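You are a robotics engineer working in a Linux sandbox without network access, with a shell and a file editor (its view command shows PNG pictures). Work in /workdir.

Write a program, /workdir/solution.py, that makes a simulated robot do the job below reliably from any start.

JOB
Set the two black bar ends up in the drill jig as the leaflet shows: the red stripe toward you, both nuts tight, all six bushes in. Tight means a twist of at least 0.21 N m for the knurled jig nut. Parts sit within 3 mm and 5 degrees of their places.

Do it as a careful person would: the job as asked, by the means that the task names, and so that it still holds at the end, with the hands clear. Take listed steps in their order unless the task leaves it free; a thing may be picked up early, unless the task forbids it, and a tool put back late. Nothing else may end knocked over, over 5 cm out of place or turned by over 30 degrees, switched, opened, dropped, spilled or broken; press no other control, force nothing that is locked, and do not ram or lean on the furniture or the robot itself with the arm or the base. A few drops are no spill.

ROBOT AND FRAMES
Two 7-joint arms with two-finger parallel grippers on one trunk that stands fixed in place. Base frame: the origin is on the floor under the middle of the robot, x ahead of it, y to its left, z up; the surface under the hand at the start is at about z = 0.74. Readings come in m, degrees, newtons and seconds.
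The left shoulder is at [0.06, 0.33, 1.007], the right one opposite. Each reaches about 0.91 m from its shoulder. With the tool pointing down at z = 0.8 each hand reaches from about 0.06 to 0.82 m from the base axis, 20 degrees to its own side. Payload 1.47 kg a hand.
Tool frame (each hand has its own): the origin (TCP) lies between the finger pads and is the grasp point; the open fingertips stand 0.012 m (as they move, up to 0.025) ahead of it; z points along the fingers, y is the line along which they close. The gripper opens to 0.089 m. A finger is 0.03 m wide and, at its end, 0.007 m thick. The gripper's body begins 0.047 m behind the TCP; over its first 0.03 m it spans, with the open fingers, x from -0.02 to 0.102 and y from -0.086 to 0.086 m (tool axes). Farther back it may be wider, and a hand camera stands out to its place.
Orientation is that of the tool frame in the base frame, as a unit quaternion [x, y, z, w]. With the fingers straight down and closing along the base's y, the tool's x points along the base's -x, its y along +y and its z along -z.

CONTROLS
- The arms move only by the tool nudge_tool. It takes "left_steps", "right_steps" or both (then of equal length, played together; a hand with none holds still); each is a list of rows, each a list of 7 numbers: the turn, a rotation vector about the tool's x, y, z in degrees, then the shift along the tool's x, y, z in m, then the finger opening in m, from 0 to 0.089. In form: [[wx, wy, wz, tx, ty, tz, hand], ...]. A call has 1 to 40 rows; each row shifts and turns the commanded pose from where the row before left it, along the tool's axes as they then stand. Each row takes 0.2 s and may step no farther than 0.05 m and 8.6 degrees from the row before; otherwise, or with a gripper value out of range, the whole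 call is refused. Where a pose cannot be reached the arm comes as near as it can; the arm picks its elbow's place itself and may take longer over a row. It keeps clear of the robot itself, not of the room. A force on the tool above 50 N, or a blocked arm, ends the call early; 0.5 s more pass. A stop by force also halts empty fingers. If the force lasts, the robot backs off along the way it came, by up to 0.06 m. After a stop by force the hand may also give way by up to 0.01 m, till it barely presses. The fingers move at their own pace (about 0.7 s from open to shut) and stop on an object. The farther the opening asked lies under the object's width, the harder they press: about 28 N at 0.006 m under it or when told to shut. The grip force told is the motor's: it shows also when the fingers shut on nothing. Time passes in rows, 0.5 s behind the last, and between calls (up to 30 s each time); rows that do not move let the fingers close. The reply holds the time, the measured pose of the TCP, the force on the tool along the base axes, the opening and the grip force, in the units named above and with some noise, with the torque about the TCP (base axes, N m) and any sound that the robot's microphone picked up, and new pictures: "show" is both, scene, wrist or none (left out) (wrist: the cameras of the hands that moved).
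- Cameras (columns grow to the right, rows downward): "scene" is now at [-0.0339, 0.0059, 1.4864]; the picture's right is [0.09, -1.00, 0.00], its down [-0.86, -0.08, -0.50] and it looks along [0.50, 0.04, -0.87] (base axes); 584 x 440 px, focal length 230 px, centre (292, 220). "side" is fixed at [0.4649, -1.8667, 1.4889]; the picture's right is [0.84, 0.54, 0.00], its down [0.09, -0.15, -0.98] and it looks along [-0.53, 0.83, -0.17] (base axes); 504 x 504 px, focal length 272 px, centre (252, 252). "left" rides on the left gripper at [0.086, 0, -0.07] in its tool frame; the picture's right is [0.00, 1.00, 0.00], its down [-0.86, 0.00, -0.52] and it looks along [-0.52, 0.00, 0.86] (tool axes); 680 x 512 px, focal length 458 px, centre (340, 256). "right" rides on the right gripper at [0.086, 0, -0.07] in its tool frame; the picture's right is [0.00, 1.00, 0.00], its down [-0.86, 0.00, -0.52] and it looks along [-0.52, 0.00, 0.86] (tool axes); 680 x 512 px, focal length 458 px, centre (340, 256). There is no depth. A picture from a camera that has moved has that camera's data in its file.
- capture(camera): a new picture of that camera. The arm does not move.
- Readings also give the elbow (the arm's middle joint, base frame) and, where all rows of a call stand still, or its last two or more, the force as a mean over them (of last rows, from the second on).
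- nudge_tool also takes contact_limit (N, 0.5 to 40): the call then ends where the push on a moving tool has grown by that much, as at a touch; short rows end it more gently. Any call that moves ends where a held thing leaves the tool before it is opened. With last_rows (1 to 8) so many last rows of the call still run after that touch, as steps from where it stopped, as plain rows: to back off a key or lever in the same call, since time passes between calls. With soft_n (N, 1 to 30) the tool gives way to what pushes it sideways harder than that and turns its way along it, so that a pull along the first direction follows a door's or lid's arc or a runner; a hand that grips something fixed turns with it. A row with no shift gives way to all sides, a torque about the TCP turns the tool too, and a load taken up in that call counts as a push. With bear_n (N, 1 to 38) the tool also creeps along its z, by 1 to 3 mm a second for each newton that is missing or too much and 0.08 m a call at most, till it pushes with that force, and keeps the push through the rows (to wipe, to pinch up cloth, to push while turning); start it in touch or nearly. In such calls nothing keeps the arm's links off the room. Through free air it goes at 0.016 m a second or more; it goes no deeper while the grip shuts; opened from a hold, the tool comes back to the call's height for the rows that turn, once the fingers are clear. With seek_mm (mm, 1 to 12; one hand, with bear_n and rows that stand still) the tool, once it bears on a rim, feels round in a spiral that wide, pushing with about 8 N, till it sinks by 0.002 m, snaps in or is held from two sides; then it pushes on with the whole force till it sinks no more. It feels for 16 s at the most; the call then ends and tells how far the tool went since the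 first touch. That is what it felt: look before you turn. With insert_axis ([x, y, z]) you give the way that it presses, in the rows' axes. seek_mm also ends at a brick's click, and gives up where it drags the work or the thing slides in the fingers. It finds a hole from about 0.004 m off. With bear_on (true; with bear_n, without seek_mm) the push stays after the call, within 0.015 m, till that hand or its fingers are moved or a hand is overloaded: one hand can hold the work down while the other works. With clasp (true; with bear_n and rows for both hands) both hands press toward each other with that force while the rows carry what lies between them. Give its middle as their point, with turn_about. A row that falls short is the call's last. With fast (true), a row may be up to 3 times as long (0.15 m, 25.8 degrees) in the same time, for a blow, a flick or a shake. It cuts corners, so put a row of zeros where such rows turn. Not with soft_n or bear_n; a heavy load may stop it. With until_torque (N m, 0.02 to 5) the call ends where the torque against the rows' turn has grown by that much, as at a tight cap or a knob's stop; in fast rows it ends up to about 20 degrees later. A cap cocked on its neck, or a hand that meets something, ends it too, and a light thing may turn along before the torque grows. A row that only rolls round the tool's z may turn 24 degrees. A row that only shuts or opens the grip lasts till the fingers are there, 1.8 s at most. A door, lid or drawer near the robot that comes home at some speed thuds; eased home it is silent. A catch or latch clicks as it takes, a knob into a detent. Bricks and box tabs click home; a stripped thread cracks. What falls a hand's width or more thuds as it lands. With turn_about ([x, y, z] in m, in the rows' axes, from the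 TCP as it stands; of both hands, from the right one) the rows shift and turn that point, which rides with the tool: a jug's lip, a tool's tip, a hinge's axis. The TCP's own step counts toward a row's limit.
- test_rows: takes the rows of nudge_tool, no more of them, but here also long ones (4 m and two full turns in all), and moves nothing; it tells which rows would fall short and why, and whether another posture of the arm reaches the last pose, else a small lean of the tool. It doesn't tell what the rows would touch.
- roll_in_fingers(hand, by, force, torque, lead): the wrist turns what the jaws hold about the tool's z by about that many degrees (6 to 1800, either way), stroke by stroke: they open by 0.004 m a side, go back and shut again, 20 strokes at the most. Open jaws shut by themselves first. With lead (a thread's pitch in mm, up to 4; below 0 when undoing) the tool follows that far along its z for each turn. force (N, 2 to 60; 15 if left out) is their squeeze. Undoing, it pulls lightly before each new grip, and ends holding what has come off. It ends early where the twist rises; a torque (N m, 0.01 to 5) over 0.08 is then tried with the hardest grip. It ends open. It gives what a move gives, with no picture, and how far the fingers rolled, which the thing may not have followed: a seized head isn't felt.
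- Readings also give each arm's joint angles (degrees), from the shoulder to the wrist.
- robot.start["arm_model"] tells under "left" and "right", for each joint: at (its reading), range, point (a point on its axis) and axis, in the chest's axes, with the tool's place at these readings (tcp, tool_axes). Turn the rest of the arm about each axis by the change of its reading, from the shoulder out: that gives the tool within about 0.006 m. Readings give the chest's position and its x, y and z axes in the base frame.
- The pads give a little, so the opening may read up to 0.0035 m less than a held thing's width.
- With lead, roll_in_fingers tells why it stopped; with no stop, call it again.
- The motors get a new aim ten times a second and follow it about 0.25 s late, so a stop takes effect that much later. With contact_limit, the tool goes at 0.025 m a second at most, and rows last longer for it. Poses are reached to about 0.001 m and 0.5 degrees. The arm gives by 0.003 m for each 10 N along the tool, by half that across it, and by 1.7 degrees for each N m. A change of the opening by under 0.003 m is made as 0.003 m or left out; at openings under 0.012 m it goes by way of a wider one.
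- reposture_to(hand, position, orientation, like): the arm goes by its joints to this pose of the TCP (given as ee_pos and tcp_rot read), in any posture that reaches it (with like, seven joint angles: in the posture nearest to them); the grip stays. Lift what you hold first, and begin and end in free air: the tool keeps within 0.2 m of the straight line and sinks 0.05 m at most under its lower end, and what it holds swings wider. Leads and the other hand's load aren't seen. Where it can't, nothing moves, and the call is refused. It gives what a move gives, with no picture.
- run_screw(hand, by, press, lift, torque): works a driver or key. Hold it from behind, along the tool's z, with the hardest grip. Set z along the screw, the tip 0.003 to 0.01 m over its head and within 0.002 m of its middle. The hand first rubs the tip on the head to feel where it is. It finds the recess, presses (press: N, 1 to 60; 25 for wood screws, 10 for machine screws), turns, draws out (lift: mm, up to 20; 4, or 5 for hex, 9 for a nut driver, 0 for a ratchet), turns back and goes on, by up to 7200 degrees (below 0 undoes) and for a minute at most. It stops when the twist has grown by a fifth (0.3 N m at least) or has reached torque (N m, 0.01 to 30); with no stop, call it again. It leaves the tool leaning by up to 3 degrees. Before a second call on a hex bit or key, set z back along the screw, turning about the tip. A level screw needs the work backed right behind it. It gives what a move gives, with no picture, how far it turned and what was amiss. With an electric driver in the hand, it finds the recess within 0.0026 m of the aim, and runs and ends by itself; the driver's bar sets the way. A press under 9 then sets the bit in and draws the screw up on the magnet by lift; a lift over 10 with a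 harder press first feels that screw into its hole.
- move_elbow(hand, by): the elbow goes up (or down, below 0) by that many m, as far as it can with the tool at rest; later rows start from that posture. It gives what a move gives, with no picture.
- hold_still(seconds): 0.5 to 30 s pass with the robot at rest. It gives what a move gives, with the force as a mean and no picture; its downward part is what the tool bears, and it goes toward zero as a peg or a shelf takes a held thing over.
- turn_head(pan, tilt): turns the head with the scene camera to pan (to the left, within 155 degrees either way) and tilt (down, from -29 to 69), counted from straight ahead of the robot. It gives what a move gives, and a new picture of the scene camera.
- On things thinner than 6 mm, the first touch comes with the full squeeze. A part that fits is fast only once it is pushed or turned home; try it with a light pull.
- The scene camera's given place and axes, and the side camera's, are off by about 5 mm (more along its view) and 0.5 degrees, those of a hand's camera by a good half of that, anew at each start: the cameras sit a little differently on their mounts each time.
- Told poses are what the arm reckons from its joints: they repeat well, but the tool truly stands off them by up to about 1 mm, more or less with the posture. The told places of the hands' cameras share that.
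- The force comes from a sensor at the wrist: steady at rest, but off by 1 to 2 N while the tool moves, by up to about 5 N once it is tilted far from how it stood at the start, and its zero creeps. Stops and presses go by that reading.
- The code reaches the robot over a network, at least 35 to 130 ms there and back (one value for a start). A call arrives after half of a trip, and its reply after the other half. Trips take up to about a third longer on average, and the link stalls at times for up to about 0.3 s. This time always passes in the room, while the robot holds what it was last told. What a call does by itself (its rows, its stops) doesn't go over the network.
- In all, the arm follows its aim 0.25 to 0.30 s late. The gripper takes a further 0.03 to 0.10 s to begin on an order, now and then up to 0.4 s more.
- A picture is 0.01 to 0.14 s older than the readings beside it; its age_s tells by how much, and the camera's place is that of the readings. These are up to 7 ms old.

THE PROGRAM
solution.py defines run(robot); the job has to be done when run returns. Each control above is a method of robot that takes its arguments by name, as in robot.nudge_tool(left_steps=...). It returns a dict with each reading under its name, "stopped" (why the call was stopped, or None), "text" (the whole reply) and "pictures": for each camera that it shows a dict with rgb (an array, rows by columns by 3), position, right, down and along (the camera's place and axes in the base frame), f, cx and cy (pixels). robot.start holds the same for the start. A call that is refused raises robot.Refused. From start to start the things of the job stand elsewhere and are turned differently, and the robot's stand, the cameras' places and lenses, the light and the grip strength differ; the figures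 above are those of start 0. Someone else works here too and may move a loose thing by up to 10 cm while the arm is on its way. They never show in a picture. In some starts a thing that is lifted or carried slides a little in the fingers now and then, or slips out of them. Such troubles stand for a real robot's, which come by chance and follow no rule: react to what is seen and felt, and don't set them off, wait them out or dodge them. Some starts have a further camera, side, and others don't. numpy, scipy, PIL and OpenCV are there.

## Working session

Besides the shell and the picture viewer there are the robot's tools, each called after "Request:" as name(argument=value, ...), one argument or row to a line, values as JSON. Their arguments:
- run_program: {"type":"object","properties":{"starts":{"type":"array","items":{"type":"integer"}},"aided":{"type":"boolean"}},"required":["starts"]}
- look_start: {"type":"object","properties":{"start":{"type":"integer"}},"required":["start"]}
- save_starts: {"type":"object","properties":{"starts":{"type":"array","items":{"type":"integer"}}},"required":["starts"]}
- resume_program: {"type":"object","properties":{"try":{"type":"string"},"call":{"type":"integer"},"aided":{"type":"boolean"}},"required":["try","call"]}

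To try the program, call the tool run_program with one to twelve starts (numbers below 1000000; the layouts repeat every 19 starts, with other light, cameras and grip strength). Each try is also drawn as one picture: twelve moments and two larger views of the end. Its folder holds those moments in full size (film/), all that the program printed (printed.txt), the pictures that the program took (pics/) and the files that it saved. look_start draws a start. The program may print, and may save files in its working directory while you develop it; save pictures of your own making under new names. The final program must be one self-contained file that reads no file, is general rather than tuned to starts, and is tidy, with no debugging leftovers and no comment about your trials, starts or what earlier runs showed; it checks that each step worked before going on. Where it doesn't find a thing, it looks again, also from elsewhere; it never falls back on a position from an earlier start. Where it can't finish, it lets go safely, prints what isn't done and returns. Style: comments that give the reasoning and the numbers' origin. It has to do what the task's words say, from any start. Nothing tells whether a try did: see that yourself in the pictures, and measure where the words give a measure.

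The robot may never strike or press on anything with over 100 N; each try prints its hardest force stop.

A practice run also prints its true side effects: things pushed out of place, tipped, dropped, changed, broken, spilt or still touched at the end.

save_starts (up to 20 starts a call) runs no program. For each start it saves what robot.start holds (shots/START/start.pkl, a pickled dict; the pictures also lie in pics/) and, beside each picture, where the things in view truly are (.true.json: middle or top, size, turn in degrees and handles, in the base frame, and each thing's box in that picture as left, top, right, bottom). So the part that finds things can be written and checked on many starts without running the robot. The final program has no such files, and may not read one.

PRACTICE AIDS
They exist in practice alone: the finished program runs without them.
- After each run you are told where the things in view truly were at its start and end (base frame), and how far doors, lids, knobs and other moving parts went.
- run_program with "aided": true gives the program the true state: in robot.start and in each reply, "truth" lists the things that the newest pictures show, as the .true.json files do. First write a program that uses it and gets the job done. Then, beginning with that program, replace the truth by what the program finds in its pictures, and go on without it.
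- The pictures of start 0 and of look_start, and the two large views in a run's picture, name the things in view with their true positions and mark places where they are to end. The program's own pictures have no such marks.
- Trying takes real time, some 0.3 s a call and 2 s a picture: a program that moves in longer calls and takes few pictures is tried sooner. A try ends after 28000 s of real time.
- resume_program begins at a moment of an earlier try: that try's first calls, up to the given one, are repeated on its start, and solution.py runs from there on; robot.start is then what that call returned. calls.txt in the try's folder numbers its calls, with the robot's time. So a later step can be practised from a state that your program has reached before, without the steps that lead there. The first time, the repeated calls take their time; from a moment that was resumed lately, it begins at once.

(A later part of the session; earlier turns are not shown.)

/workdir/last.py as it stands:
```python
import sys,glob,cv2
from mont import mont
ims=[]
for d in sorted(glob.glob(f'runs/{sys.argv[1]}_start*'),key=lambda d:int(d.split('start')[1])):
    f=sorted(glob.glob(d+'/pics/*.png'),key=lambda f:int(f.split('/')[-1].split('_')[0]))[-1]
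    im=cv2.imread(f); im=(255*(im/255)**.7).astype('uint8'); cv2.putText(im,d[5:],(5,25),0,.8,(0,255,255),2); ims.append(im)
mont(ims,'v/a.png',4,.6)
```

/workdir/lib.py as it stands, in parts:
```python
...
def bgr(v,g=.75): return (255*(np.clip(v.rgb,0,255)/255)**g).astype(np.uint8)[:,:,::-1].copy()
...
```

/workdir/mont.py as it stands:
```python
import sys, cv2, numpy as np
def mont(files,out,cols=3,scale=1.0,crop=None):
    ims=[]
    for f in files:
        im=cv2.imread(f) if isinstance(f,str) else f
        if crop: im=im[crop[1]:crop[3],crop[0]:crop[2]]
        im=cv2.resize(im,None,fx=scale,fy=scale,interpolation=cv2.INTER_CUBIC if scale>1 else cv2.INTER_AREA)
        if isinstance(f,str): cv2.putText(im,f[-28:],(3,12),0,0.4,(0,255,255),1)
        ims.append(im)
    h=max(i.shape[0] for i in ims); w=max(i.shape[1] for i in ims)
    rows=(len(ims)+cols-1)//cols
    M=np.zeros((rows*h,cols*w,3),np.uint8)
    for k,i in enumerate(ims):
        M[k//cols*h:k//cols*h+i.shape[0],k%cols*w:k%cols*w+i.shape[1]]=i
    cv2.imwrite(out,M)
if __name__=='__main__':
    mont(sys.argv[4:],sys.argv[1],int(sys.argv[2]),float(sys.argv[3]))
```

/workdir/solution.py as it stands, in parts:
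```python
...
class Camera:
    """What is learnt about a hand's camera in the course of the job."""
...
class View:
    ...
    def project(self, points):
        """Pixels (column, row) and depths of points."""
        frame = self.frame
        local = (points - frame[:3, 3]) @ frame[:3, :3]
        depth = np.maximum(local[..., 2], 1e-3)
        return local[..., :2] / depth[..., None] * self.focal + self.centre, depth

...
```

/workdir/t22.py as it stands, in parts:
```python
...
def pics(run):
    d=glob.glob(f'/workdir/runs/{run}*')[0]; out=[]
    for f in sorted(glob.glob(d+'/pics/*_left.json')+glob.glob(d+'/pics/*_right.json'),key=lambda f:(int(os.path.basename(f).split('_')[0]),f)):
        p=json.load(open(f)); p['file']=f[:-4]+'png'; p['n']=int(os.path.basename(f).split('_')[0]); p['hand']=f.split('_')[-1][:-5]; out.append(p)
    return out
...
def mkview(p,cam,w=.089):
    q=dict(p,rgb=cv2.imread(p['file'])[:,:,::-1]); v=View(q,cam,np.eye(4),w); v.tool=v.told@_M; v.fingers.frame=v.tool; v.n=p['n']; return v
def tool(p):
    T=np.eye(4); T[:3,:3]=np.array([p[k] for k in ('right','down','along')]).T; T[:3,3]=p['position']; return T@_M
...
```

Request:
run_program(
  starts=[127,139,140,141,142,143,144,145,146,147,148,149],
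)

```text
start 127: the program ran to its end; ended at 1501 s after 636 calls; force stops 0; side effects: none; picture: runs/044_start127/film.png
truly, at the start (base frame, m): jig bridge plate middle [0.396, -0.01, 0.746], turned -82.0 degrees; jig spigot middle [0.31, 0.219, 0.77], turned -95.0 degrees; jig saddle middle [0.454, 0.206, 0.754], turned 171.0 degrees; black bar end middle [0.465, 0.327, 0.763], turned -121.0 degrees; jig sleeve middle [0.552, 0.262, 0.757], turned -85.0 degrees; thick washer middle [0.315, 0.274, 0.772], turned -95.0 degrees; jig spigot middle [0.287, -0.08, 0.77], turned -95.0 degrees; jig saddle middle [0.613, -0.083, 0.754], turned 131.0 degrees; black bar end middle [0.459, -0.204, 0.763], turned 14.0 degrees; jig sleeve middle [0.628, -0.198, 0.757], turned 108.0 degrees; thick washer middle [0.282, -0.135, 0.772], turned -95.0 degrees; knurled jig nut middle [0.623, 0.074, 0.748], turned -29.0 degrees; knurled jig nut middle [0.503, -0.107, 0.748], turned 42.0 degrees; jig parts block middle [0.298, 0.07, 0.757], turned -95.0 degrees; wooden spindle middle [0.39, -0.29, 0.776], turned -90.0 degrees; stripped bar end middle [0.536, -0.284, 0.761], turned -180.0 degrees
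truly, at the end (base frame, m): jig bridge plate middle [0.522, 0.06, 0.801], turned -90.0 degrees; jig spigot middle [0.47, 0.095, 0.768], turned -135.0 degrees; jig saddle middle [0.522, 0.095, 0.766], turned 90.0 degrees; black bar end middle [0.526, 0.095, 0.794], turned 0.0 degrees; large drill bush middle [0.504, 0.094, 0.807], turned -135.0 degrees; middle drill bush middle [0.522, 0.094, 0.807], turned 136.0 degrees; small drill bush middle [0.54, 0.095, 0.807], turned -135.0 degrees; jig spigot middle [0.47, 0.025, 0.768], turned -74.0 degrees; jig saddle middle [0.522, 0.025, 0.766], turned -90.0 degrees; black bar end middle [0.526, 0.025, 0.794], turned 0.0 degrees; jig sleeve middle [0.522, -0.022, 0.777], turned 132.0 degrees; thick washer middle [0.522, -0.022, 0.809], turned -91.0 degrees; large drill bush middle [0.504, 0.024, 0.807], turned -45.0 degrees; middle drill bush middle [0.522, 0.024, 0.807], turned -45.0 degrees; small drill bush middle [0.54, 0.025, 0.807], turned -135.0 degrees; knurled jig nut middle [0.522, 0.142, 0.82], turned -20.0 degrees
Trying to put in the right saddle: the saddle has left the fingers.
Trying to put in the right nut: the nut has left the fingers.
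Trying to put in the left middle bush: the middle bush has left the fingers.

start 139: the program ran to its end; ended at 1548 s after 662 calls; force stops 0; side effects: none; picture: runs/044_start139/film.png
truly, at the start (base frame, m): jig bridge plate middle [0.445, 0.037, 0.746], turned -85.0 degrees; jig spigot middle [0.358, 0.181, 0.77], turned -91.0 degrees; jig saddle middle [0.472, 0.23, 0.754], turned 99.0 degrees; black bar end middle [0.497, 0.323, 0.763], turned -180.0 degrees; jig sleeve middle [0.521, 0.231, 0.757], turned 74.0 degrees; thick washer middle [0.359, 0.236, 0.772], turned -91.0 degrees; large drill bush middle [0.357, 0.051, 0.762], turned -91.0 degrees; middle drill bush middle [0.357, 0.091, 0.762], turned -91.0 degrees; small drill bush middle [0.358, 0.131, 0.762], turned -91.0 degrees; jig spigot middle [0.355, -0.119, 0.77], turned -91.0 degrees; jig saddle middle [0.672, 0.005, 0.754], turned 128.0 degrees; black bar end middle [0.521, -0.18, 0.763], turned -154.0 degrees; jig sleeve middle [0.334, -0.256, 0.757], turned -31.0 degrees; thick washer middle [0.354, -0.174, 0.772], turned -91.0 degrees; large drill bush middle [0.356, 0.011, 0.762], turned -91.0 degrees; middle drill bush middle [0.356, -0.029, 0.762], turned -91.0 degrees
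truly, at the end (base frame, m): jig bridge plate middle [0.572, 0.061, 0.801], turned -90.0 degrees; jig spigot middle [0.52, 0.095, 0.768], turned -122.0 degrees; jig saddle middle [0.572, 0.096, 0.766], turned 90.0 degrees; black bar end middle [0.576, 0.096, 0.794], turned 0.0 degrees; thick washer middle [0.572, 0.143, 0.809], turned -120.0 degrees; large drill bush middle [0.555, 0.096, 0.807], turned -134.0 degrees; middle drill bush middle [0.573, 0.096, 0.807], turned -45.0 degrees; small drill bush middle [0.59, 0.096, 0.807], turned -135.0 degrees; jig spigot middle [0.52, 0.025, 0.768], turned -59.0 degrees; jig saddle middle [0.572, 0.025, 0.766], turned 90.0 degrees; black bar end middle [0.576, 0.025, 0.794], turned 0.0 degrees; jig sleeve middle [0.572, -0.022, 0.777], turned 17.0 degrees; thick washer middle [0.572, -0.022, 0.809], turned -75.0 degrees; large drill bush middle [0.555, 0.026, 0.807], turned -60.0 degrees; middle drill bush middle [0.573, 0.026, 0.807], turned -135.0 degrees; small drill bush middle [0.59, 0.026, 0.807], turned -135.0 degrees
Trying to put in the right large bush: the large bush has left the fingers.
Trying to put in the right large bush: the large bush has left the fingers.

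start 140: the program ran to its end; ended at 1349 s after 542 calls; force stops 0; side effects: none; picture: runs/044_start140/film.png
truly, at the start (base frame, m): jig bridge plate middle [0.336, 0.1, 0.746], turned -94.0 degrees; jig saddle middle [0.287, 0.386, 0.754], turned 25.0 degrees; black bar end middle [0.467, 0.355, 0.763], turned -71.0 degrees; jig sleeve middle [0.591, 0.096, 0.757], turned -49.0 degrees; jig saddle middle [0.312, -0.209, 0.754], turned 87.0 degrees; black bar end middle [0.534, -0.186, 0.763], turned 6.0 degrees; jig sleeve middle [0.545, 0.244, 0.757], turned -163.0 degrees; knurled jig nut middle [0.567, -0.044, 0.748], turned -175.0 degrees; wooden spindle middle [0.34, -0.29, 0.776], turned -90.0 degrees; jig parts block middle [0.244, 0.05, 0.757], turned -91.0 degrees; stripped bar end middle [0.486, -0.284, 0.761], turned -180.0 degrees; wooden spindle middle [0.34, -0.355, 0.776], turned -90.0 degrees; stripped bar end middle [0.486, -0.35, 0.761], turned -180.0 degrees; jig leaflet middle [0.756, 0.096, 0.873], turned -79.0 degrees
truly, at the end (base frame, m): jig bridge plate middle [0.471, 0.061, 0.801], turned -90.0 degrees; jig spigot middle [0.42, 0.095, 0.768], turned -105.0 degrees; black bar end middle [0.476, 0.095, 0.794], turned 0.0 degrees; jig sleeve middle [0.472, -0.022, 0.777], turned -106.0 degrees; jig spigot middle [0.42, 0.025, 0.768], turned -90.0 degrees; jig saddle middle [0.472, 0.025, 0.766], turned 90.0 degrees; black bar end middle [0.476, 0.025, 0.794], turned 0.0 degrees; thick washer middle [0.472, -0.022, 0.809], turned -90.0 degrees; small drill bush middle [0.49, 0.025, 0.807], turned -135.0 degrees; knurled jig nut middle [0.472, -0.022, 0.82], turned -163.0 degrees; wooden spindle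 middle [0.34, -0.355, 0.776], turned -90.0 degrees; masking plug middle [0.265, -0.461, 0.758], turned -90.0 degrees; wooden spindle middle [0.34, -0.29, 0.776], turned -90.0 degrees; masking cap middle [0.265, -0.38, 0.748], turned -90.0 degrees; masking collar middle [0.34, -0.431, 0.744], turned -90.0 degrees; masking collar middle [0.34, -0.497, 0.744], turned -90.0 degrees
Trying to put in the right saddle: the saddle isn't where it was.

start 141: the program ran to its end; ended at 1389 s after 610 calls; force stops 0; side effects: none; picture: runs/044_start141/film.png
truly, at the start (base frame, m): jig bridge plate middle [0.43, 0.196, 0.746], turned -97.0 degrees; jig spigot middle [0.355, 0.292, 0.77], turned -91.0 degrees; jig saddle middle [0.461, 0.367, 0.754], turned -132.0 degrees; black bar end middle [0.508, 0.486, 0.763], turned -143.0 degrees; jig sleeve middle [0.549, 0.389, 0.757], turned -42.0 degrees; thick washer middle [0.356, 0.347, 0.772], turned -91.0 degrees; large drill bush middle [0.352, 0.162, 0.762], turned -91.0 degrees; middle drill bush middle [0.353, 0.202, 0.762], turned -91.0 degrees; jig spigot middle [0.349, -0.008, 0.77], turned -91.0 degrees; jig saddle middle [0.655, 0.006, 0.754], turned -140.0 degrees; black bar end middle [0.54, -0.094, 0.763], turned -15.0 degrees; jig sleeve middle [0.415, -0.025, 0.757], turned -100.0 degrees; thick washer middle [0.348, -0.063, 0.772], turned -91.0 degrees; large drill bush middle [0.352, 0.122, 0.762], turned -91.0 degrees; middle drill bush middle [0.351, 0.082, 0.762], turned -91.0 degrees; small drill bush middle [0.35, 0.042, 0.762], turned -91.0 degrees
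truly, at the end (base frame, m): jig bridge plate middle [0.572, 0.16, 0.801], turned -90.0 degrees; jig spigot middle [0.52, 0.195, 0.768], turned -120.0 degrees; jig saddle middle [0.572, 0.195, 0.766], turned -90.0 degrees; black bar end middle [0.576, 0.195, 0.794], turned 0.0 degrees; thick washer middle [0.572, 0.242, 0.809], turned -105.0 degrees; large drill bush middle [0.554, 0.195, 0.807], turned -135.0 degrees; middle drill bush middle [0.571, 0.195, 0.807], turned 135.0 degrees; small drill bush middle [0.59, 0.194, 0.807], turned -135.0 degrees; jig spigot middle [0.52, 0.126, 0.768], turned -60.0 degrees; jig saddle middle [0.572, 0.126, 0.766], turned -90.0 degrees; black bar end middle [0.576, 0.126, 0.794], turned 0.0 degrees; jig sleeve middle [0.572, 0.078, 0.777], turned -124.0 degrees; thick washer middle [0.572, 0.078, 0.809], turned -75.0 degrees; large drill bush middle [0.554, 0.124, 0.807], turned -45.0 degrees; middle drill bush middle [0.572, 0.125, 0.807], turned -135.0 degrees; small drill bush middle [0.59, 0.124, 0.807], turned -45.0 degrees
Trying to put in the left middle bush: the middle bush doesn't go in.

start 142: the program ran to its end; ended at 2138 s after 840 calls; force stops 0; side effects: none; picture: runs/044_start142/film.png
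truly, at the start (base frame, m): jig bridge plate middle [0.383, 0.096, 0.746], turned -94.0 degrees; jig saddle middle [0.519, 0.307, 0.754], turned -19.0 degrees; black bar end middle [0.371, 0.309, 0.763], turned -102.0 degrees; jig sleeve middle [0.54, -0.016, 0.757], turned -177.0 degrees; jig saddle middle [0.615, 0.104, 0.754], turned -30.0 degrees; black bar end middle [0.407, -0.107, 0.763], turned 123.0 degrees; knurled jig nut middle [0.502, 0.424, 0.748], turned 14.0 degrees; knurled jig nut middle [0.548, -0.074, 0.748], turned -92.0 degrees; wooden spindle middle [0.39, -0.24, 0.776], turned -90.0 degrees; wooden spindle middle [0.39, -0.305, 0.776], turned -90.0 degrees; stripped bar end middle [0.536, -0.234, 0.761], turned -180.0 degrees; stripped bar end middle [0.536, -0.3, 0.761], turned -180.0 degrees; masking cap middle [0.315, -0.33, 0.748], turned -90.0 degrees; masking collar middle [0.39, -0.381, 0.744], turned -90.0 degrees; jig parts block middle [0.297, 0.081, 0.757], turned -88.0 degrees; jig leaflet middle [0.783, 0.227, 0.873], turned -82.0 degrees
truly, at the end (base frame, m): jig bridge plate middle [0.522, 0.111, 0.801], turned -90.0 degrees; jig spigot middle [0.47, 0.145, 0.768], turned -121.0 degrees; jig saddle middle [0.522, 0.145, 0.766], turned -90.0 degrees; black bar end middle [0.526, 0.145, 0.794], turned 0.0 degrees; small drill bush middle [0.541, 0.146, 0.807], turned -135.0 degrees; jig spigot middle [0.47, 0.075, 0.768], turned -60.0 degrees; jig saddle middle [0.522, 0.075, 0.766], turned 90.0 degrees; black bar end middle [0.526, 0.075, 0.794], turned 0.0 degrees; jig sleeve middle [0.522, 0.028, 0.777], turned -176.0 degrees; thick washer middle [0.522, 0.028, 0.809], turned -60.0 degrees; large drill bush middle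 [0.505, 0.076, 0.807], turned -135.0 degrees; middle drill bush middle [0.523, 0.075, 0.807], turned -135.0 degrees; small drill bush middle [0.541, 0.076, 0.807], turned -135.0 degrees; knurled jig nut middle [0.522, 0.028, 0.82], turned -82.0 degrees; masking plug middle [0.315, -0.411, 0.758], turned -90.0 degrees; masking plug middle [0.315, -0.457, 0.758], turned -90.0 degrees
Trying to put in the left spigot: the spigot has left the fingers.
Trying to put in the right saddle: the saddle isn't to be seen in its place.
Trying to put in the left bar end: the bar end has left the fingers.
Trying to put in the left bar end: the bar end isn't where it was.
Trying to put in the left bar end: the bar end has left the fingers.
Trying to put in the left nut: the nut has left the fingers.

start 143: the program ran to its end; ended at 1281 s after 534 calls; force stops 0; side effects: none; picture: runs/044_start143/film.png
truly, at the start (base frame, m): jig bridge plate middle [0.404, 0.43, 0.746], turned -98.0 degrees; jig spigot middle [0.343, 0.233, 0.77], turned -92.0 degrees; jig saddle middle [0.563, 0.296, 0.754], turned -119.0 degrees; black bar end middle [0.505, 0.43, 0.763], turned -73.0 degrees; jig sleeve middle [0.423, 0.255, 0.757], turned -44.0 degrees; thick washer middle [0.345, 0.288, 0.772], turned -92.0 degrees; small drill bush middle [0.342, 0.183, 0.762], turned -92.0 degrees; jig spigot middle [0.334, -0.067, 0.77], turned -92.0 degrees; jig saddle middle [0.538, -0.025, 0.754], turned 66.0 degrees; black bar end middle [0.525, -0.12, 0.763], turned -23.0 degrees; jig sleeve middle [0.394, 0.134, 0.757], turned -73.0 degrees; knurled jig nut middle [0.6, -0.017, 0.748], turned 147.0 degrees; knurled jig nut middle [0.622, 0.206, 0.748],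 turned -170.0 degrees; jig parts block middle [0.339, 0.083, 0.757], turned -92.0 degrees; wooden spindle middle [0.39, -0.24, 0.776], turned -90.0 degrees; stripped bar end middle [0.536, -0.234, 0.761], turned -180.0 degrees
truly, at the end (base frame, m): jig bridge plate middle [0.522, 0.11, 0.801], turned -90.0 degrees; jig spigot middle [0.47, 0.145, 0.768], turned -121.0 degrees; black bar end middle [0.526, 0.145, 0.794], turned 0.0 degrees; large drill bush middle [0.504, 0.144, 0.807], turned -45.0 degrees; jig spigot middle [0.47, 0.075, 0.768], turned -75.0 degrees; jig saddle middle [0.522, 0.075, 0.766], turned 90.0 degrees; black bar end middle [0.526, 0.075, 0.794], turned 0.0 degrees; jig sleeve middle [0.522, 0.028, 0.777], turned -66.0 degrees; thick washer middle [0.522, 0.028, 0.809], turned -72.0 degrees; large drill bush middle [0.504, 0.075, 0.807], turned -45.0 degrees; middle drill bush middle [0.522, 0.075, 0.807], turned -45.0 degrees; small drill bush middle [0.541, 0.075, 0.807], turned -135.0 degrees; knurled jig nut middle [0.522, 0.028, 0.82], turned 151.0 degrees; masking plug middle [0.315, -0.411, 0.758], turned -90.0 degrees; masking plug middle [0.315, -0.457, 0.758], turned -90.0 degrees; wooden spindle middle [0.39, -0.305, 0.776], turned -90.0 degrees

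start 144: the program ran to its end; ended at 1300 s after 546 calls; force stops 0; side effects: none; picture: runs/044_start144/film.png
truly, at the start (base frame, m): jig bridge plate middle [0.421, 0.103, 0.746], turned -93.0 degrees; jig spigot middle [0.336, 0.251, 0.77], turned -90.0 degrees; jig saddle middle [0.537, 0.213, 0.754], turned 46.0 degrees; black bar end middle [0.486, 0.318, 0.763], turned 164.0 degrees; jig sleeve middle [0.648, 0.199, 0.757], turned -133.0 degrees; thick washer middle [0.336, 0.306, 0.772], turned -90.0 degrees; large drill bush middle [0.337, 0.121, 0.762], turned -90.0 degrees; middle drill bush middle [0.337, 0.161, 0.762], turned -90.0 degrees; small drill bush middle [0.336, 0.201, 0.762], turned -90.0 degrees; jig spigot middle [0.338, -0.049, 0.77], turned -90.0 degrees; jig saddle middle [0.68, 0.089, 0.754], turned -119.0 degrees; black bar end middle [0.521, -0.222, 0.763], turned -177.0 degrees; jig sleeve middle [0.665, -0.018, 0.757], turned -149.0 degrees; thick washer middle [0.338, -0.104, 0.772], turned -90.0 degrees; large drill bush middle [0.337, 0.081, 0.762], turned -90.0 degrees; middle drill bush middle [0.337, 0.041, 0.762], turned -90.0 degrees
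truly, at the end (base frame, m): jig bridge plate middle [0.572, 0.06, 0.801], turned -90.0 degrees; jig spigot middle [0.52, 0.095, 0.768], turned -122.0 degrees; jig saddle middle [0.572, 0.095, 0.766], turned 90.0 degrees; black bar end middle [0.576, 0.095, 0.794], turned 0.0 degrees; thick washer middle [0.572, 0.142, 0.809], turned -105.0 degrees; large drill bush middle [0.554, 0.096, 0.807], turned -134.0 degrees; middle drill bush middle [0.572, 0.096, 0.807], turned -44.0 degrees; small drill bush middle [0.59, 0.095, 0.807], turned -134.0 degrees; jig spigot middle [0.52, 0.025, 0.768], turned -59.0 degrees; jig saddle middle [0.572, 0.025, 0.766], turned -90.0 degrees; black bar end middle [0.576, 0.025, 0.794], turned 0.0 degrees; jig sleeve middle [0.572, -0.022, 0.777], turned -157.0 degrees; thick washer middle [0.572, -0.022, 0.809], turned -75.0 degrees; large drill bush middle [0.554, 0.025, 0.807], turned -135.0 degrees; middle drill bush middle [0.572, 0.026, 0.807], turned -135.0 degrees; small drill bush middle [0.59, 0.026, 0.807], turned -134.0 degrees
Trying to put in the right bar end: the bar end isn't where it was.

start 145: the program ran to its end; ended at 1376 s after 577 calls; force stops 0; side effects: none; picture: runs/044_start145/film.png
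truly, at the start (base frame, m): jig bridge plate middle [0.379, 0.159, 0.746], turned -96.0 degrees; jig saddle middle [0.444, 0.308, 0.754], turned -89.0 degrees; black bar end middle [0.393, 0.447, 0.763], turned -113.0 degrees; jig sleeve middle [0.602, 0.155, 0.757], turned -104.0 degrees; jig saddle middle [0.509, 0.002, 0.754], turned -42.0 degrees; black bar end middle [0.539, -0.077, 0.763], turned 164.0 degrees; jig sleeve middle [0.614, 0.079, 0.757], turned -156.0 degrees; knurled jig nut middle [0.577, 0.339, 0.748], turned -176.0 degrees; knurled jig nut middle [0.383, 0.02, 0.748], turned 79.0 degrees; wooden spindle middle [0.39, -0.19, 0.776], turned -90.0 degrees; stripped bar end middle [0.536, -0.184, 0.761], turned -180.0 degrees; wooden spindle middle [0.39, -0.255, 0.776], turned -90.0 degrees; stripped bar end middle [0.536, -0.25, 0.761], turned -180.0 degrees; jig parts block middle [0.299, 0.183, 0.757], turned -91.0 degrees; jig leaflet middle [0.787, 0.075, 0.873], turned -86.0 degrees
truly, at the end (base frame, m): jig bridge plate middle [0.522, 0.159, 0.801], turned -90.0 degrees; jig spigot middle [0.47, 0.195, 0.768], turned -179.0 degrees; jig saddle middle [0.522, 0.195, 0.766], turned -90.0 degrees; black bar end middle [0.526, 0.195, 0.794], turned 0.0 degrees; jig sleeve middle [0.522, 0.078, 0.777], turned -102.0 degrees; thick washer middle [0.522, 0.242, 0.809], turned -105.0 degrees; large drill bush middle [0.505, 0.195, 0.807], turned -135.0 degrees; middle drill bush middle [0.523, 0.195, 0.807], turned -45.0 degrees; small drill bush middle [0.541, 0.194, 0.807], turned -135.0 degrees; jig spigot middle [0.47, 0.125, 0.768], turned -58.0 degrees; jig saddle middle [0.522, 0.125, 0.766], turned -90.0 degrees; black bar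 end middle [0.526, 0.125, 0.794], turned 0.0 degrees; jig sleeve middle [0.521, 0.242, 0.777], turned 177.0 degrees; thick washer middle [0.523, 0.078, 0.809], turned -76.0 degrees; large drill bush middle [0.504, 0.124, 0.807], turned -119.0 degrees; middle drill bush middle [0.523, 0.124, 0.807], turned -45.0 degrees
Trying to put in the right bar end: the bar end has left the fingers.
Trying to put in the right large bush: the large bush has left the fingers.

start 146: the program ran to its end; ended at 1594 s after 681 calls; force stops 0; side effects: none; picture: runs/044_start146/film.png
truly, at the start (base frame, m): jig bridge plate middle [0.396, -0.01, 0.746], turned -82.0 degrees; jig spigot middle [0.31, 0.219, 0.77], turned -95.0 degrees; jig saddle middle [0.454, 0.206, 0.754], turned 171.0 degrees; black bar end middle [0.465, 0.327, 0.763], turned -121.0 degrees; jig sleeve middle [0.552, 0.262, 0.757], turned -85.0 degrees; thick washer middle [0.315, 0.274, 0.772], turned -95.0 degrees; large drill bush middle [0.3, 0.09, 0.762], turned -95.0 degrees; middle drill bush middle [0.303, 0.129, 0.762], turned -95.0 degrees; small drill bush middle [0.306, 0.169, 0.762], turned -95.0 degrees; jig spigot middle [0.287, -0.08, 0.77], turned -95.0 degrees; jig saddle middle [0.613, -0.083, 0.754], turned 131.0 degrees; black bar end middle [0.459, -0.204, 0.763], turned 14.0 degrees; jig sleeve middle [0.628, -0.198, 0.757], turned 108.0 degrees; thick washer middle [0.282, -0.135, 0.772], turned -95.0 degrees; large drill bush middle [0.297, 0.05, 0.762], turned -95.0 degrees; knurled jig nut middle [0.623, 0.074, 0.748], turned -29.0 degrees
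truly, at the end (base frame, m): jig bridge plate middle [0.522, 0.06, 0.801], turned -90.0 degrees; jig spigot middle [0.47, 0.095, 0.768], turned 62.0 degrees; black bar end middle [0.526, 0.095, 0.794], turned 0.0 degrees; middle drill bush middle [0.522, 0.095, 0.807], turned -135.0 degrees; small drill bush middle [0.54, 0.095, 0.807], turned -135.0 degrees; jig spigot middle [0.47, 0.025, 0.768], turned -60.0 degrees; jig saddle middle [0.522, 0.025, 0.766], turned 90.0 degrees; black bar end middle [0.526, 0.025, 0.794], turned 0.0 degrees; jig sleeve middle [0.522, -0.022, 0.777], turned 131.0 degrees; thick washer middle [0.522, -0.022, 0.809], turned -90.0 degrees; large drill bush middle [0.504, 0.025, 0.807], turned -135.0 degrees; middle drill bush middle [0.522, 0.025, 0.807], turned -135.0 degrees; small drill bush middle [0.539, 0.025, 0.807], turned -135.0 degrees; knurled jig nut middle [0.522, 0.142, 0.82], turned -38.0 degrees; knurled jig nut middle [0.522, -0.022, 0.82], turned 56.0 degrees; masking plug middle [0.315, -0.461, 0.758], turned -90.0 degrees
Trying to put in the left spigot: the spigot has left the fingers.
Trying to put in the left saddle: the saddle has left the fingers.

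start 147: the program ran to its end; ended at 1537 s after 620 calls; force stops 0; side effects: none; picture: runs/044_start147/film.png
truly, at the start (base frame, m): jig bridge plate middle [0.338, 0.189, 0.746], turned 83.0 degrees; jig spigot middle [0.242, 0.284, 0.77], turned -90.0 degrees; jig saddle middle [0.566, 0.196, 0.754], turned -85.0 degrees; black bar end middle [0.461, 0.392, 0.763], turned -7.0 degrees; jig sleeve middle [0.565, 0.329, 0.757], turned -24.0 degrees; jig spigot middle [0.243, -0.016, 0.77], turned -90.0 degrees; jig saddle middle [0.371, 0.019, 0.754], turned 21.0 degrees; black bar end middle [0.496, -0.062, 0.763], turned 7.0 degrees; jig sleeve middle [0.391, 0.332, 0.757], turned 2.0 degrees; thick washer middle [0.244, -0.071, 0.772], turned -90.0 degrees; knurled jig nut middle [0.256, 0.477, 0.748], turned -44.0 degrees; knurled jig nut middle [0.579, 0.124, 0.748], turned -24.0 degrees; jig parts block middle [0.243, 0.134, 0.757], turned -90.0 degrees; stripped bar end middle [0.486, -0.184, 0.761], turned -180.0 degrees; jig leaflet middle [0.738, 0.242, 0.873], turned -96.0 degrees; wooden spindle middle [0.34, -0.19, 0.776], turned -90.0 degrees
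truly, at the end (base frame, m): jig bridge plate middle [0.472, 0.161, 0.801], turned -90.0 degrees; jig spigot middle [0.42, 0.195, 0.768], turned -105.0 degrees; jig saddle middle [0.472, 0.195, 0.766], turned -90.0 degrees; black bar end middle [0.475, 0.195, 0.794], turned 0.0 degrees; large drill bush middle [0.454, 0.196, 0.807], turned -135.0 degrees; middle drill bush middle [0.472, 0.196, 0.807], turned -45.0 degrees; small drill bush middle [0.49, 0.195, 0.807], turned -135.0 degrees; jig spigot middle [0.42, 0.125, 0.768], turned -105.0 degrees; jig saddle middle [0.472, 0.125, 0.766], turned 90.0 degrees; black bar end middle [0.476, 0.125, 0.794], turned 0.0 degrees; thick washer middle [0.472, 0.078, 0.809], turned -60.0 degrees; large drill bush middle [0.454, 0.125, 0.807], turned -45.0 degrees; middle drill bush middle [0.472, 0.126, 0.807], turned -46.0 degrees; small drill bush middle [0.49, 0.125, 0.807], turned -45.0 degrees; knurled jig nut middle [0.472, 0.242, 0.82], turned -92.0 degrees; knurled jig nut middle [0.472, 0.078, 0.82], turned -25.0 degrees
Trying to put in the left bar end: the nut has left the fingers.
Trying to put in the left bar end: the nut has left the fingers.

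start 148: the program ran to its end; ended at 1193 s after 513 calls; force stops 0; side effects: none; picture: runs/044_start148/film.png
truly, at the start (base frame, m): jig bridge plate middle [0.447, 0.073, 0.746], turned -91.0 degrees; jig spigot middle [0.349, 0.244, 0.77], turned -92.0 degrees; jig saddle middle [0.53, 0.268, 0.754], turned 102.0 degrees; black bar end middle [0.552, 0.347, 0.763], turned -170.0 degrees; jig sleeve middle [0.687, 0.128, 0.757], turned -57.0 degrees; thick washer middle [0.351, 0.299, 0.772], turned -92.0 degrees; large drill bush middle [0.346, 0.114, 0.762], turned -92.0 degrees; middle drill bush middle [0.347, 0.154, 0.762], turned -92.0 degrees; small drill bush middle [0.348, 0.194, 0.762], turned -92.0 degrees; jig saddle middle [0.379, -0.222, 0.754], turned -2.0 degrees; black bar end middle [0.476, -0.152, 0.763], turned 7.0 degrees; jig sleeve middle [0.443, -0.096, 0.757], turned 27.0 degrees; large drill bush middle [0.344, 0.074, 0.762], turned -92.0 degrees; middle drill bush middle [0.343, 0.034, 0.762], turned -92.0 degrees; small drill bush middle [0.342, -0.006, 0.762], turned -92.0 degrees; knurled jig nut middle [0.67, 0.0, 0.748], turned 155.0 degrees
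truly, at the end (base frame, m): jig bridge plate middle [0.572, 0.06, 0.801], turned -90.0 degrees; jig spigot middle [0.52, 0.095, 0.768], turned -165.0 degrees; jig saddle middle [0.572, 0.095, 0.766], turned 90.0 degrees; black bar end middle [0.576, 0.095, 0.794], turned 0.0 degrees; thick washer middle [0.572, 0.142, 0.809], turned -105.0 degrees; large drill bush middle [0.554, 0.095, 0.807], turned -135.0 degrees; middle drill bush middle [0.573, 0.095, 0.807], turned -135.0 degrees; small drill bush middle [0.591, 0.095, 0.807], turned -135.0 degrees; jig spigot middle [0.52, 0.025, 0.768], turned -59.0 degrees; jig saddle middle [0.572, 0.025, 0.766], turned 90.0 degrees; black bar end middle [0.576, 0.025, 0.794], turned 0.0 degrees; jig sleeve middle [0.572, -0.022, 0.777], turned 61.0 degrees; thick washer middle [0.572, -0.022, 0.809], turned -76.0 degrees; large drill bush middle [0.555, 0.025, 0.807], turned -135.0 degrees; middle drill bush middle [0.573, 0.025, 0.807], turned -135.0 degrees; small drill bush middle [0.59, 0.025, 0.807], turned -135.0 degrees

start 149: the program ran to its end; ended at 1563 s after 654 calls; force stops 0; side effects: none; picture: runs/044_start149/film.png
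truly, at the start (base frame, m): jig bridge plate middle [0.434, 0.045, 0.746], turned 83.0 degrees; jig spigot middle [0.353, 0.254, 0.77], turned -90.0 degrees; jig saddle middle [0.482, 0.403, 0.754], turned 10.0 degrees; black bar end middle [0.507, 0.249, 0.763], turned 163.0 degrees; jig sleeve middle [0.71, 0.25, 0.757], turned -109.0 degrees; thick washer middle [0.353, 0.309, 0.772], turned -90.0 degrees; large drill bush middle [0.354, 0.124, 0.762], turned -90.0 degrees; middle drill bush middle [0.354, 0.164, 0.762], turned -90.0 degrees; small drill bush middle [0.353, 0.204, 0.762], turned -90.0 degrees; jig saddle middle [0.662, 0.162, 0.754], turned 180.0 degrees; black bar end middle [0.537, -0.129, 0.763], turned -2.0 degrees; jig sleeve middle [0.389, -0.212, 0.757], turned -103.0 degrees; large drill bush middle [0.354, 0.084, 0.762], turned -90.0 degrees; middle drill bush middle [0.355, 0.044, 0.762], turned -90.0 degrees; small drill bush middle [0.355, 0.004, 0.762], turned -90.0 degrees; knurled jig nut middle [0.549, 0.404, 0.748], turned 105.0 degrees
truly, at the end (base frame, m): jig bridge plate middle [0.572, 0.06, 0.801], turned -90.0 degrees; jig spigot middle [0.52, 0.095, 0.768], turned -120.0 degrees; jig saddle middle [0.572, 0.095, 0.766], turned -90.0 degrees; black bar end middle [0.576, 0.095, 0.794], turned 0.0 degrees; thick washer middle [0.572, 0.142, 0.809], turned -105.0 degrees; large drill bush middle [0.554, 0.095, 0.807], turned -135.0 degrees; middle drill bush middle [0.573, 0.095, 0.807], turned -134.0 degrees; small drill bush middle [0.591, 0.095, 0.807], turned -135.0 degrees; jig spigot middle [0.52, 0.025, 0.768], turned -60.0 degrees; jig saddle middle [0.572, 0.025, 0.766], turned -90.0 degrees; black bar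 end middle [0.576, 0.025, 0.794], turned 0.0 degrees; jig sleeve middle [0.572, -0.022, 0.777], turned 0.0 degrees; thick washer middle [0.572, -0.022, 0.809], turned -90.0 degrees; large drill bush middle [0.555, 0.024, 0.807], turned -45.0 degrees; middle drill bush middle [0.573, 0.025, 0.807], turned -135.0 degrees; small drill bush middle [0.591, 0.025, 0.807], turned -135.0 degrees
Trying to put in the left bar end: the bar end isn't where it was.
Trying to put in the right sleeve: the sleeve isn't to be seen in its place.
Trying to put in the left large bush: the large bush has left the fingers.
```

```bash
cd /workdir && export OPENBLAS_NUM_THREADS=1 && python3 last.py 044 && cat > t57.py <<'E'
from t22 import *
C={127:(.522,.06),139:(.572,.06),140:(.472,.06),141:(.572,.16),142:(.522,.11),143:(.522,.11),144:(.572,.06),145:(.522,.16),146:(.522,.06),147:(.472,.16),148:(.572,.06),149:(.572,.06)}
ims=[]
for s,(x,y) in C.items():
    P=pics(f'044_start{s}')
    for side,n in ((1,'L'),(-1,'R')):
        c=np.array([x,y+side*.082,.822]); p=[p for p in P if np.linalg.norm(tool(p)[:2,3]-c[:2])<.012 and tool(p)[2,3]<.88][-1]
        v=mkview(p,Camera()); u,w=v.project(c)[0].astype(int)
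        im=cv2.resize(bgr(v,.5)[max(w-90,0):w+90,u-90:u+90],(200,200)); cv2.putText(im,f'{s}{n}',(3,20),0,.6,(0,255,255),2); ims.append(im)
mont(ims,'v/b.png',8)
E
python3 t57.py; cmp solution.py final_v12.py && cmp solution.py runs/044_start149/solution.py && echo same; grep -c "left the fingers" runs/044_*/printed.txt; grep -il "giving up\|stopped" runs/044_*/printed.txt; grep -nE "open\(|pickle|truth|start [0-9]|runs/" solution.py
```

```text
same
runs/044_start127/printed.txt:3
runs/044_start139/printed.txt:2
runs/044_start140/printed.txt:0
runs/044_start141/printed.txt:0
runs/044_start142/printed.txt:4
runs/044_start143/printed.txt:0
runs/044_start144/printed.txt:0
runs/044_start145/printed.txt:2
runs/044_start146/printed.txt:2
runs/044_start147/printed.txt:2
runs/044_start148/printed.txt:0
runs/044_start149/printed.txt:1
```

View /workdir/v/a.png

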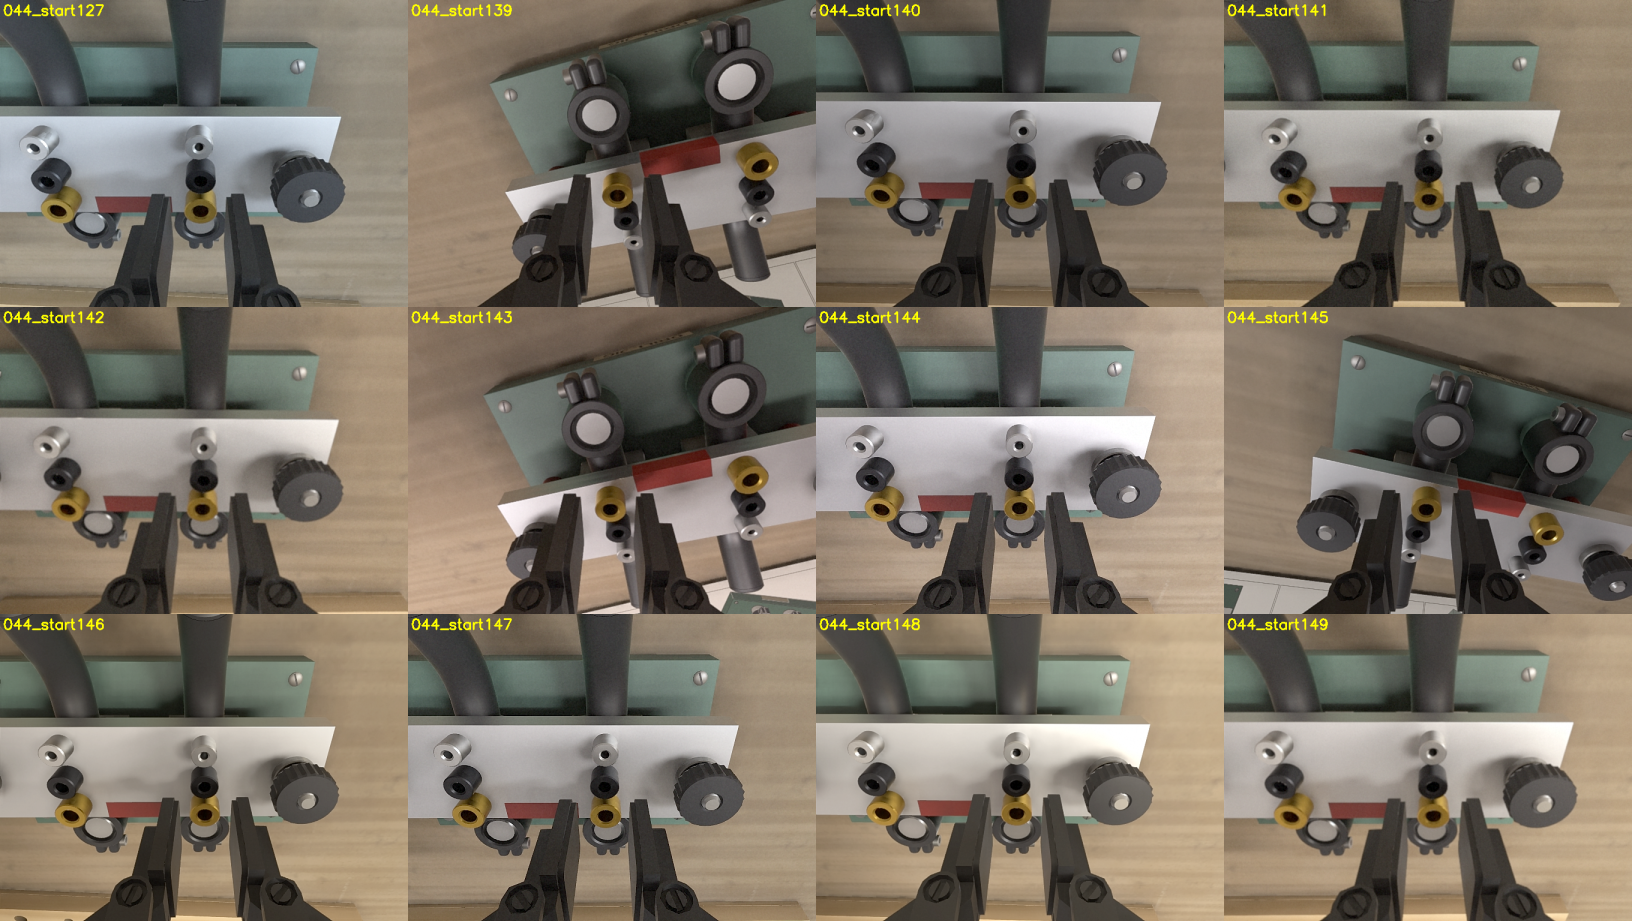

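View /workdir/v/b.png

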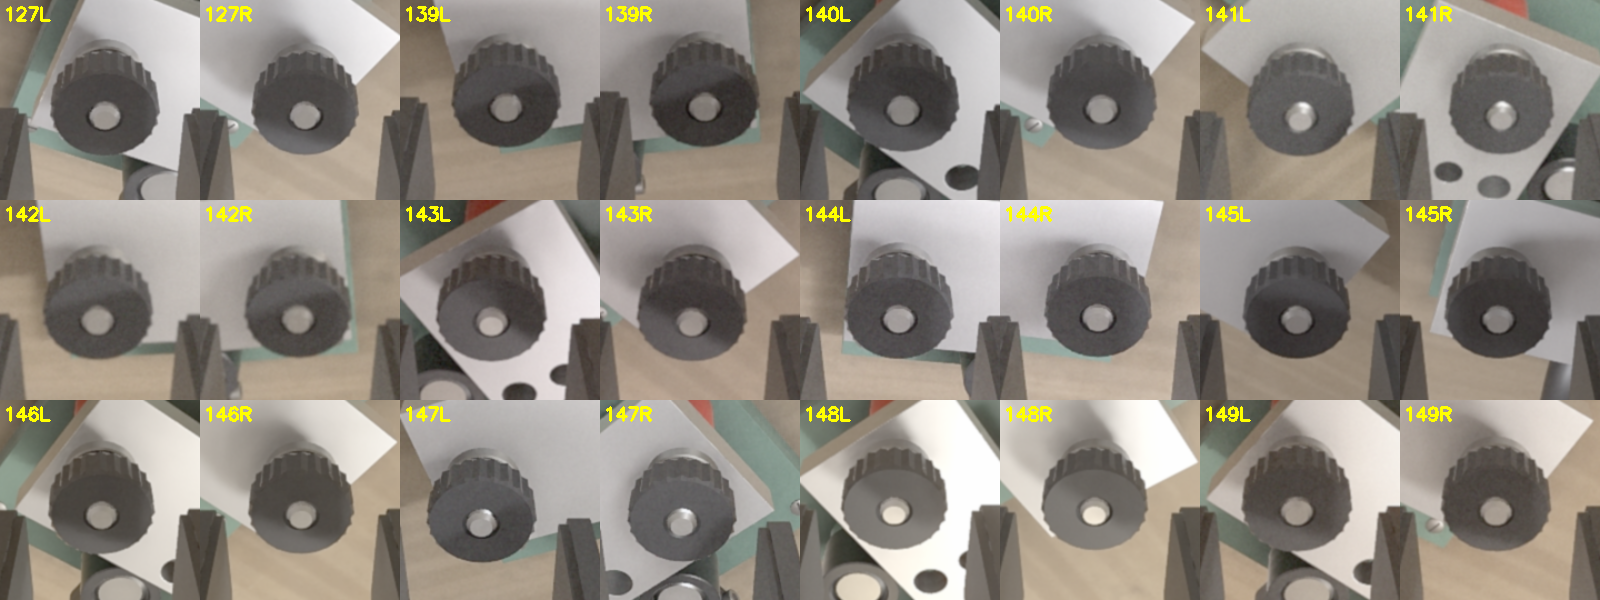

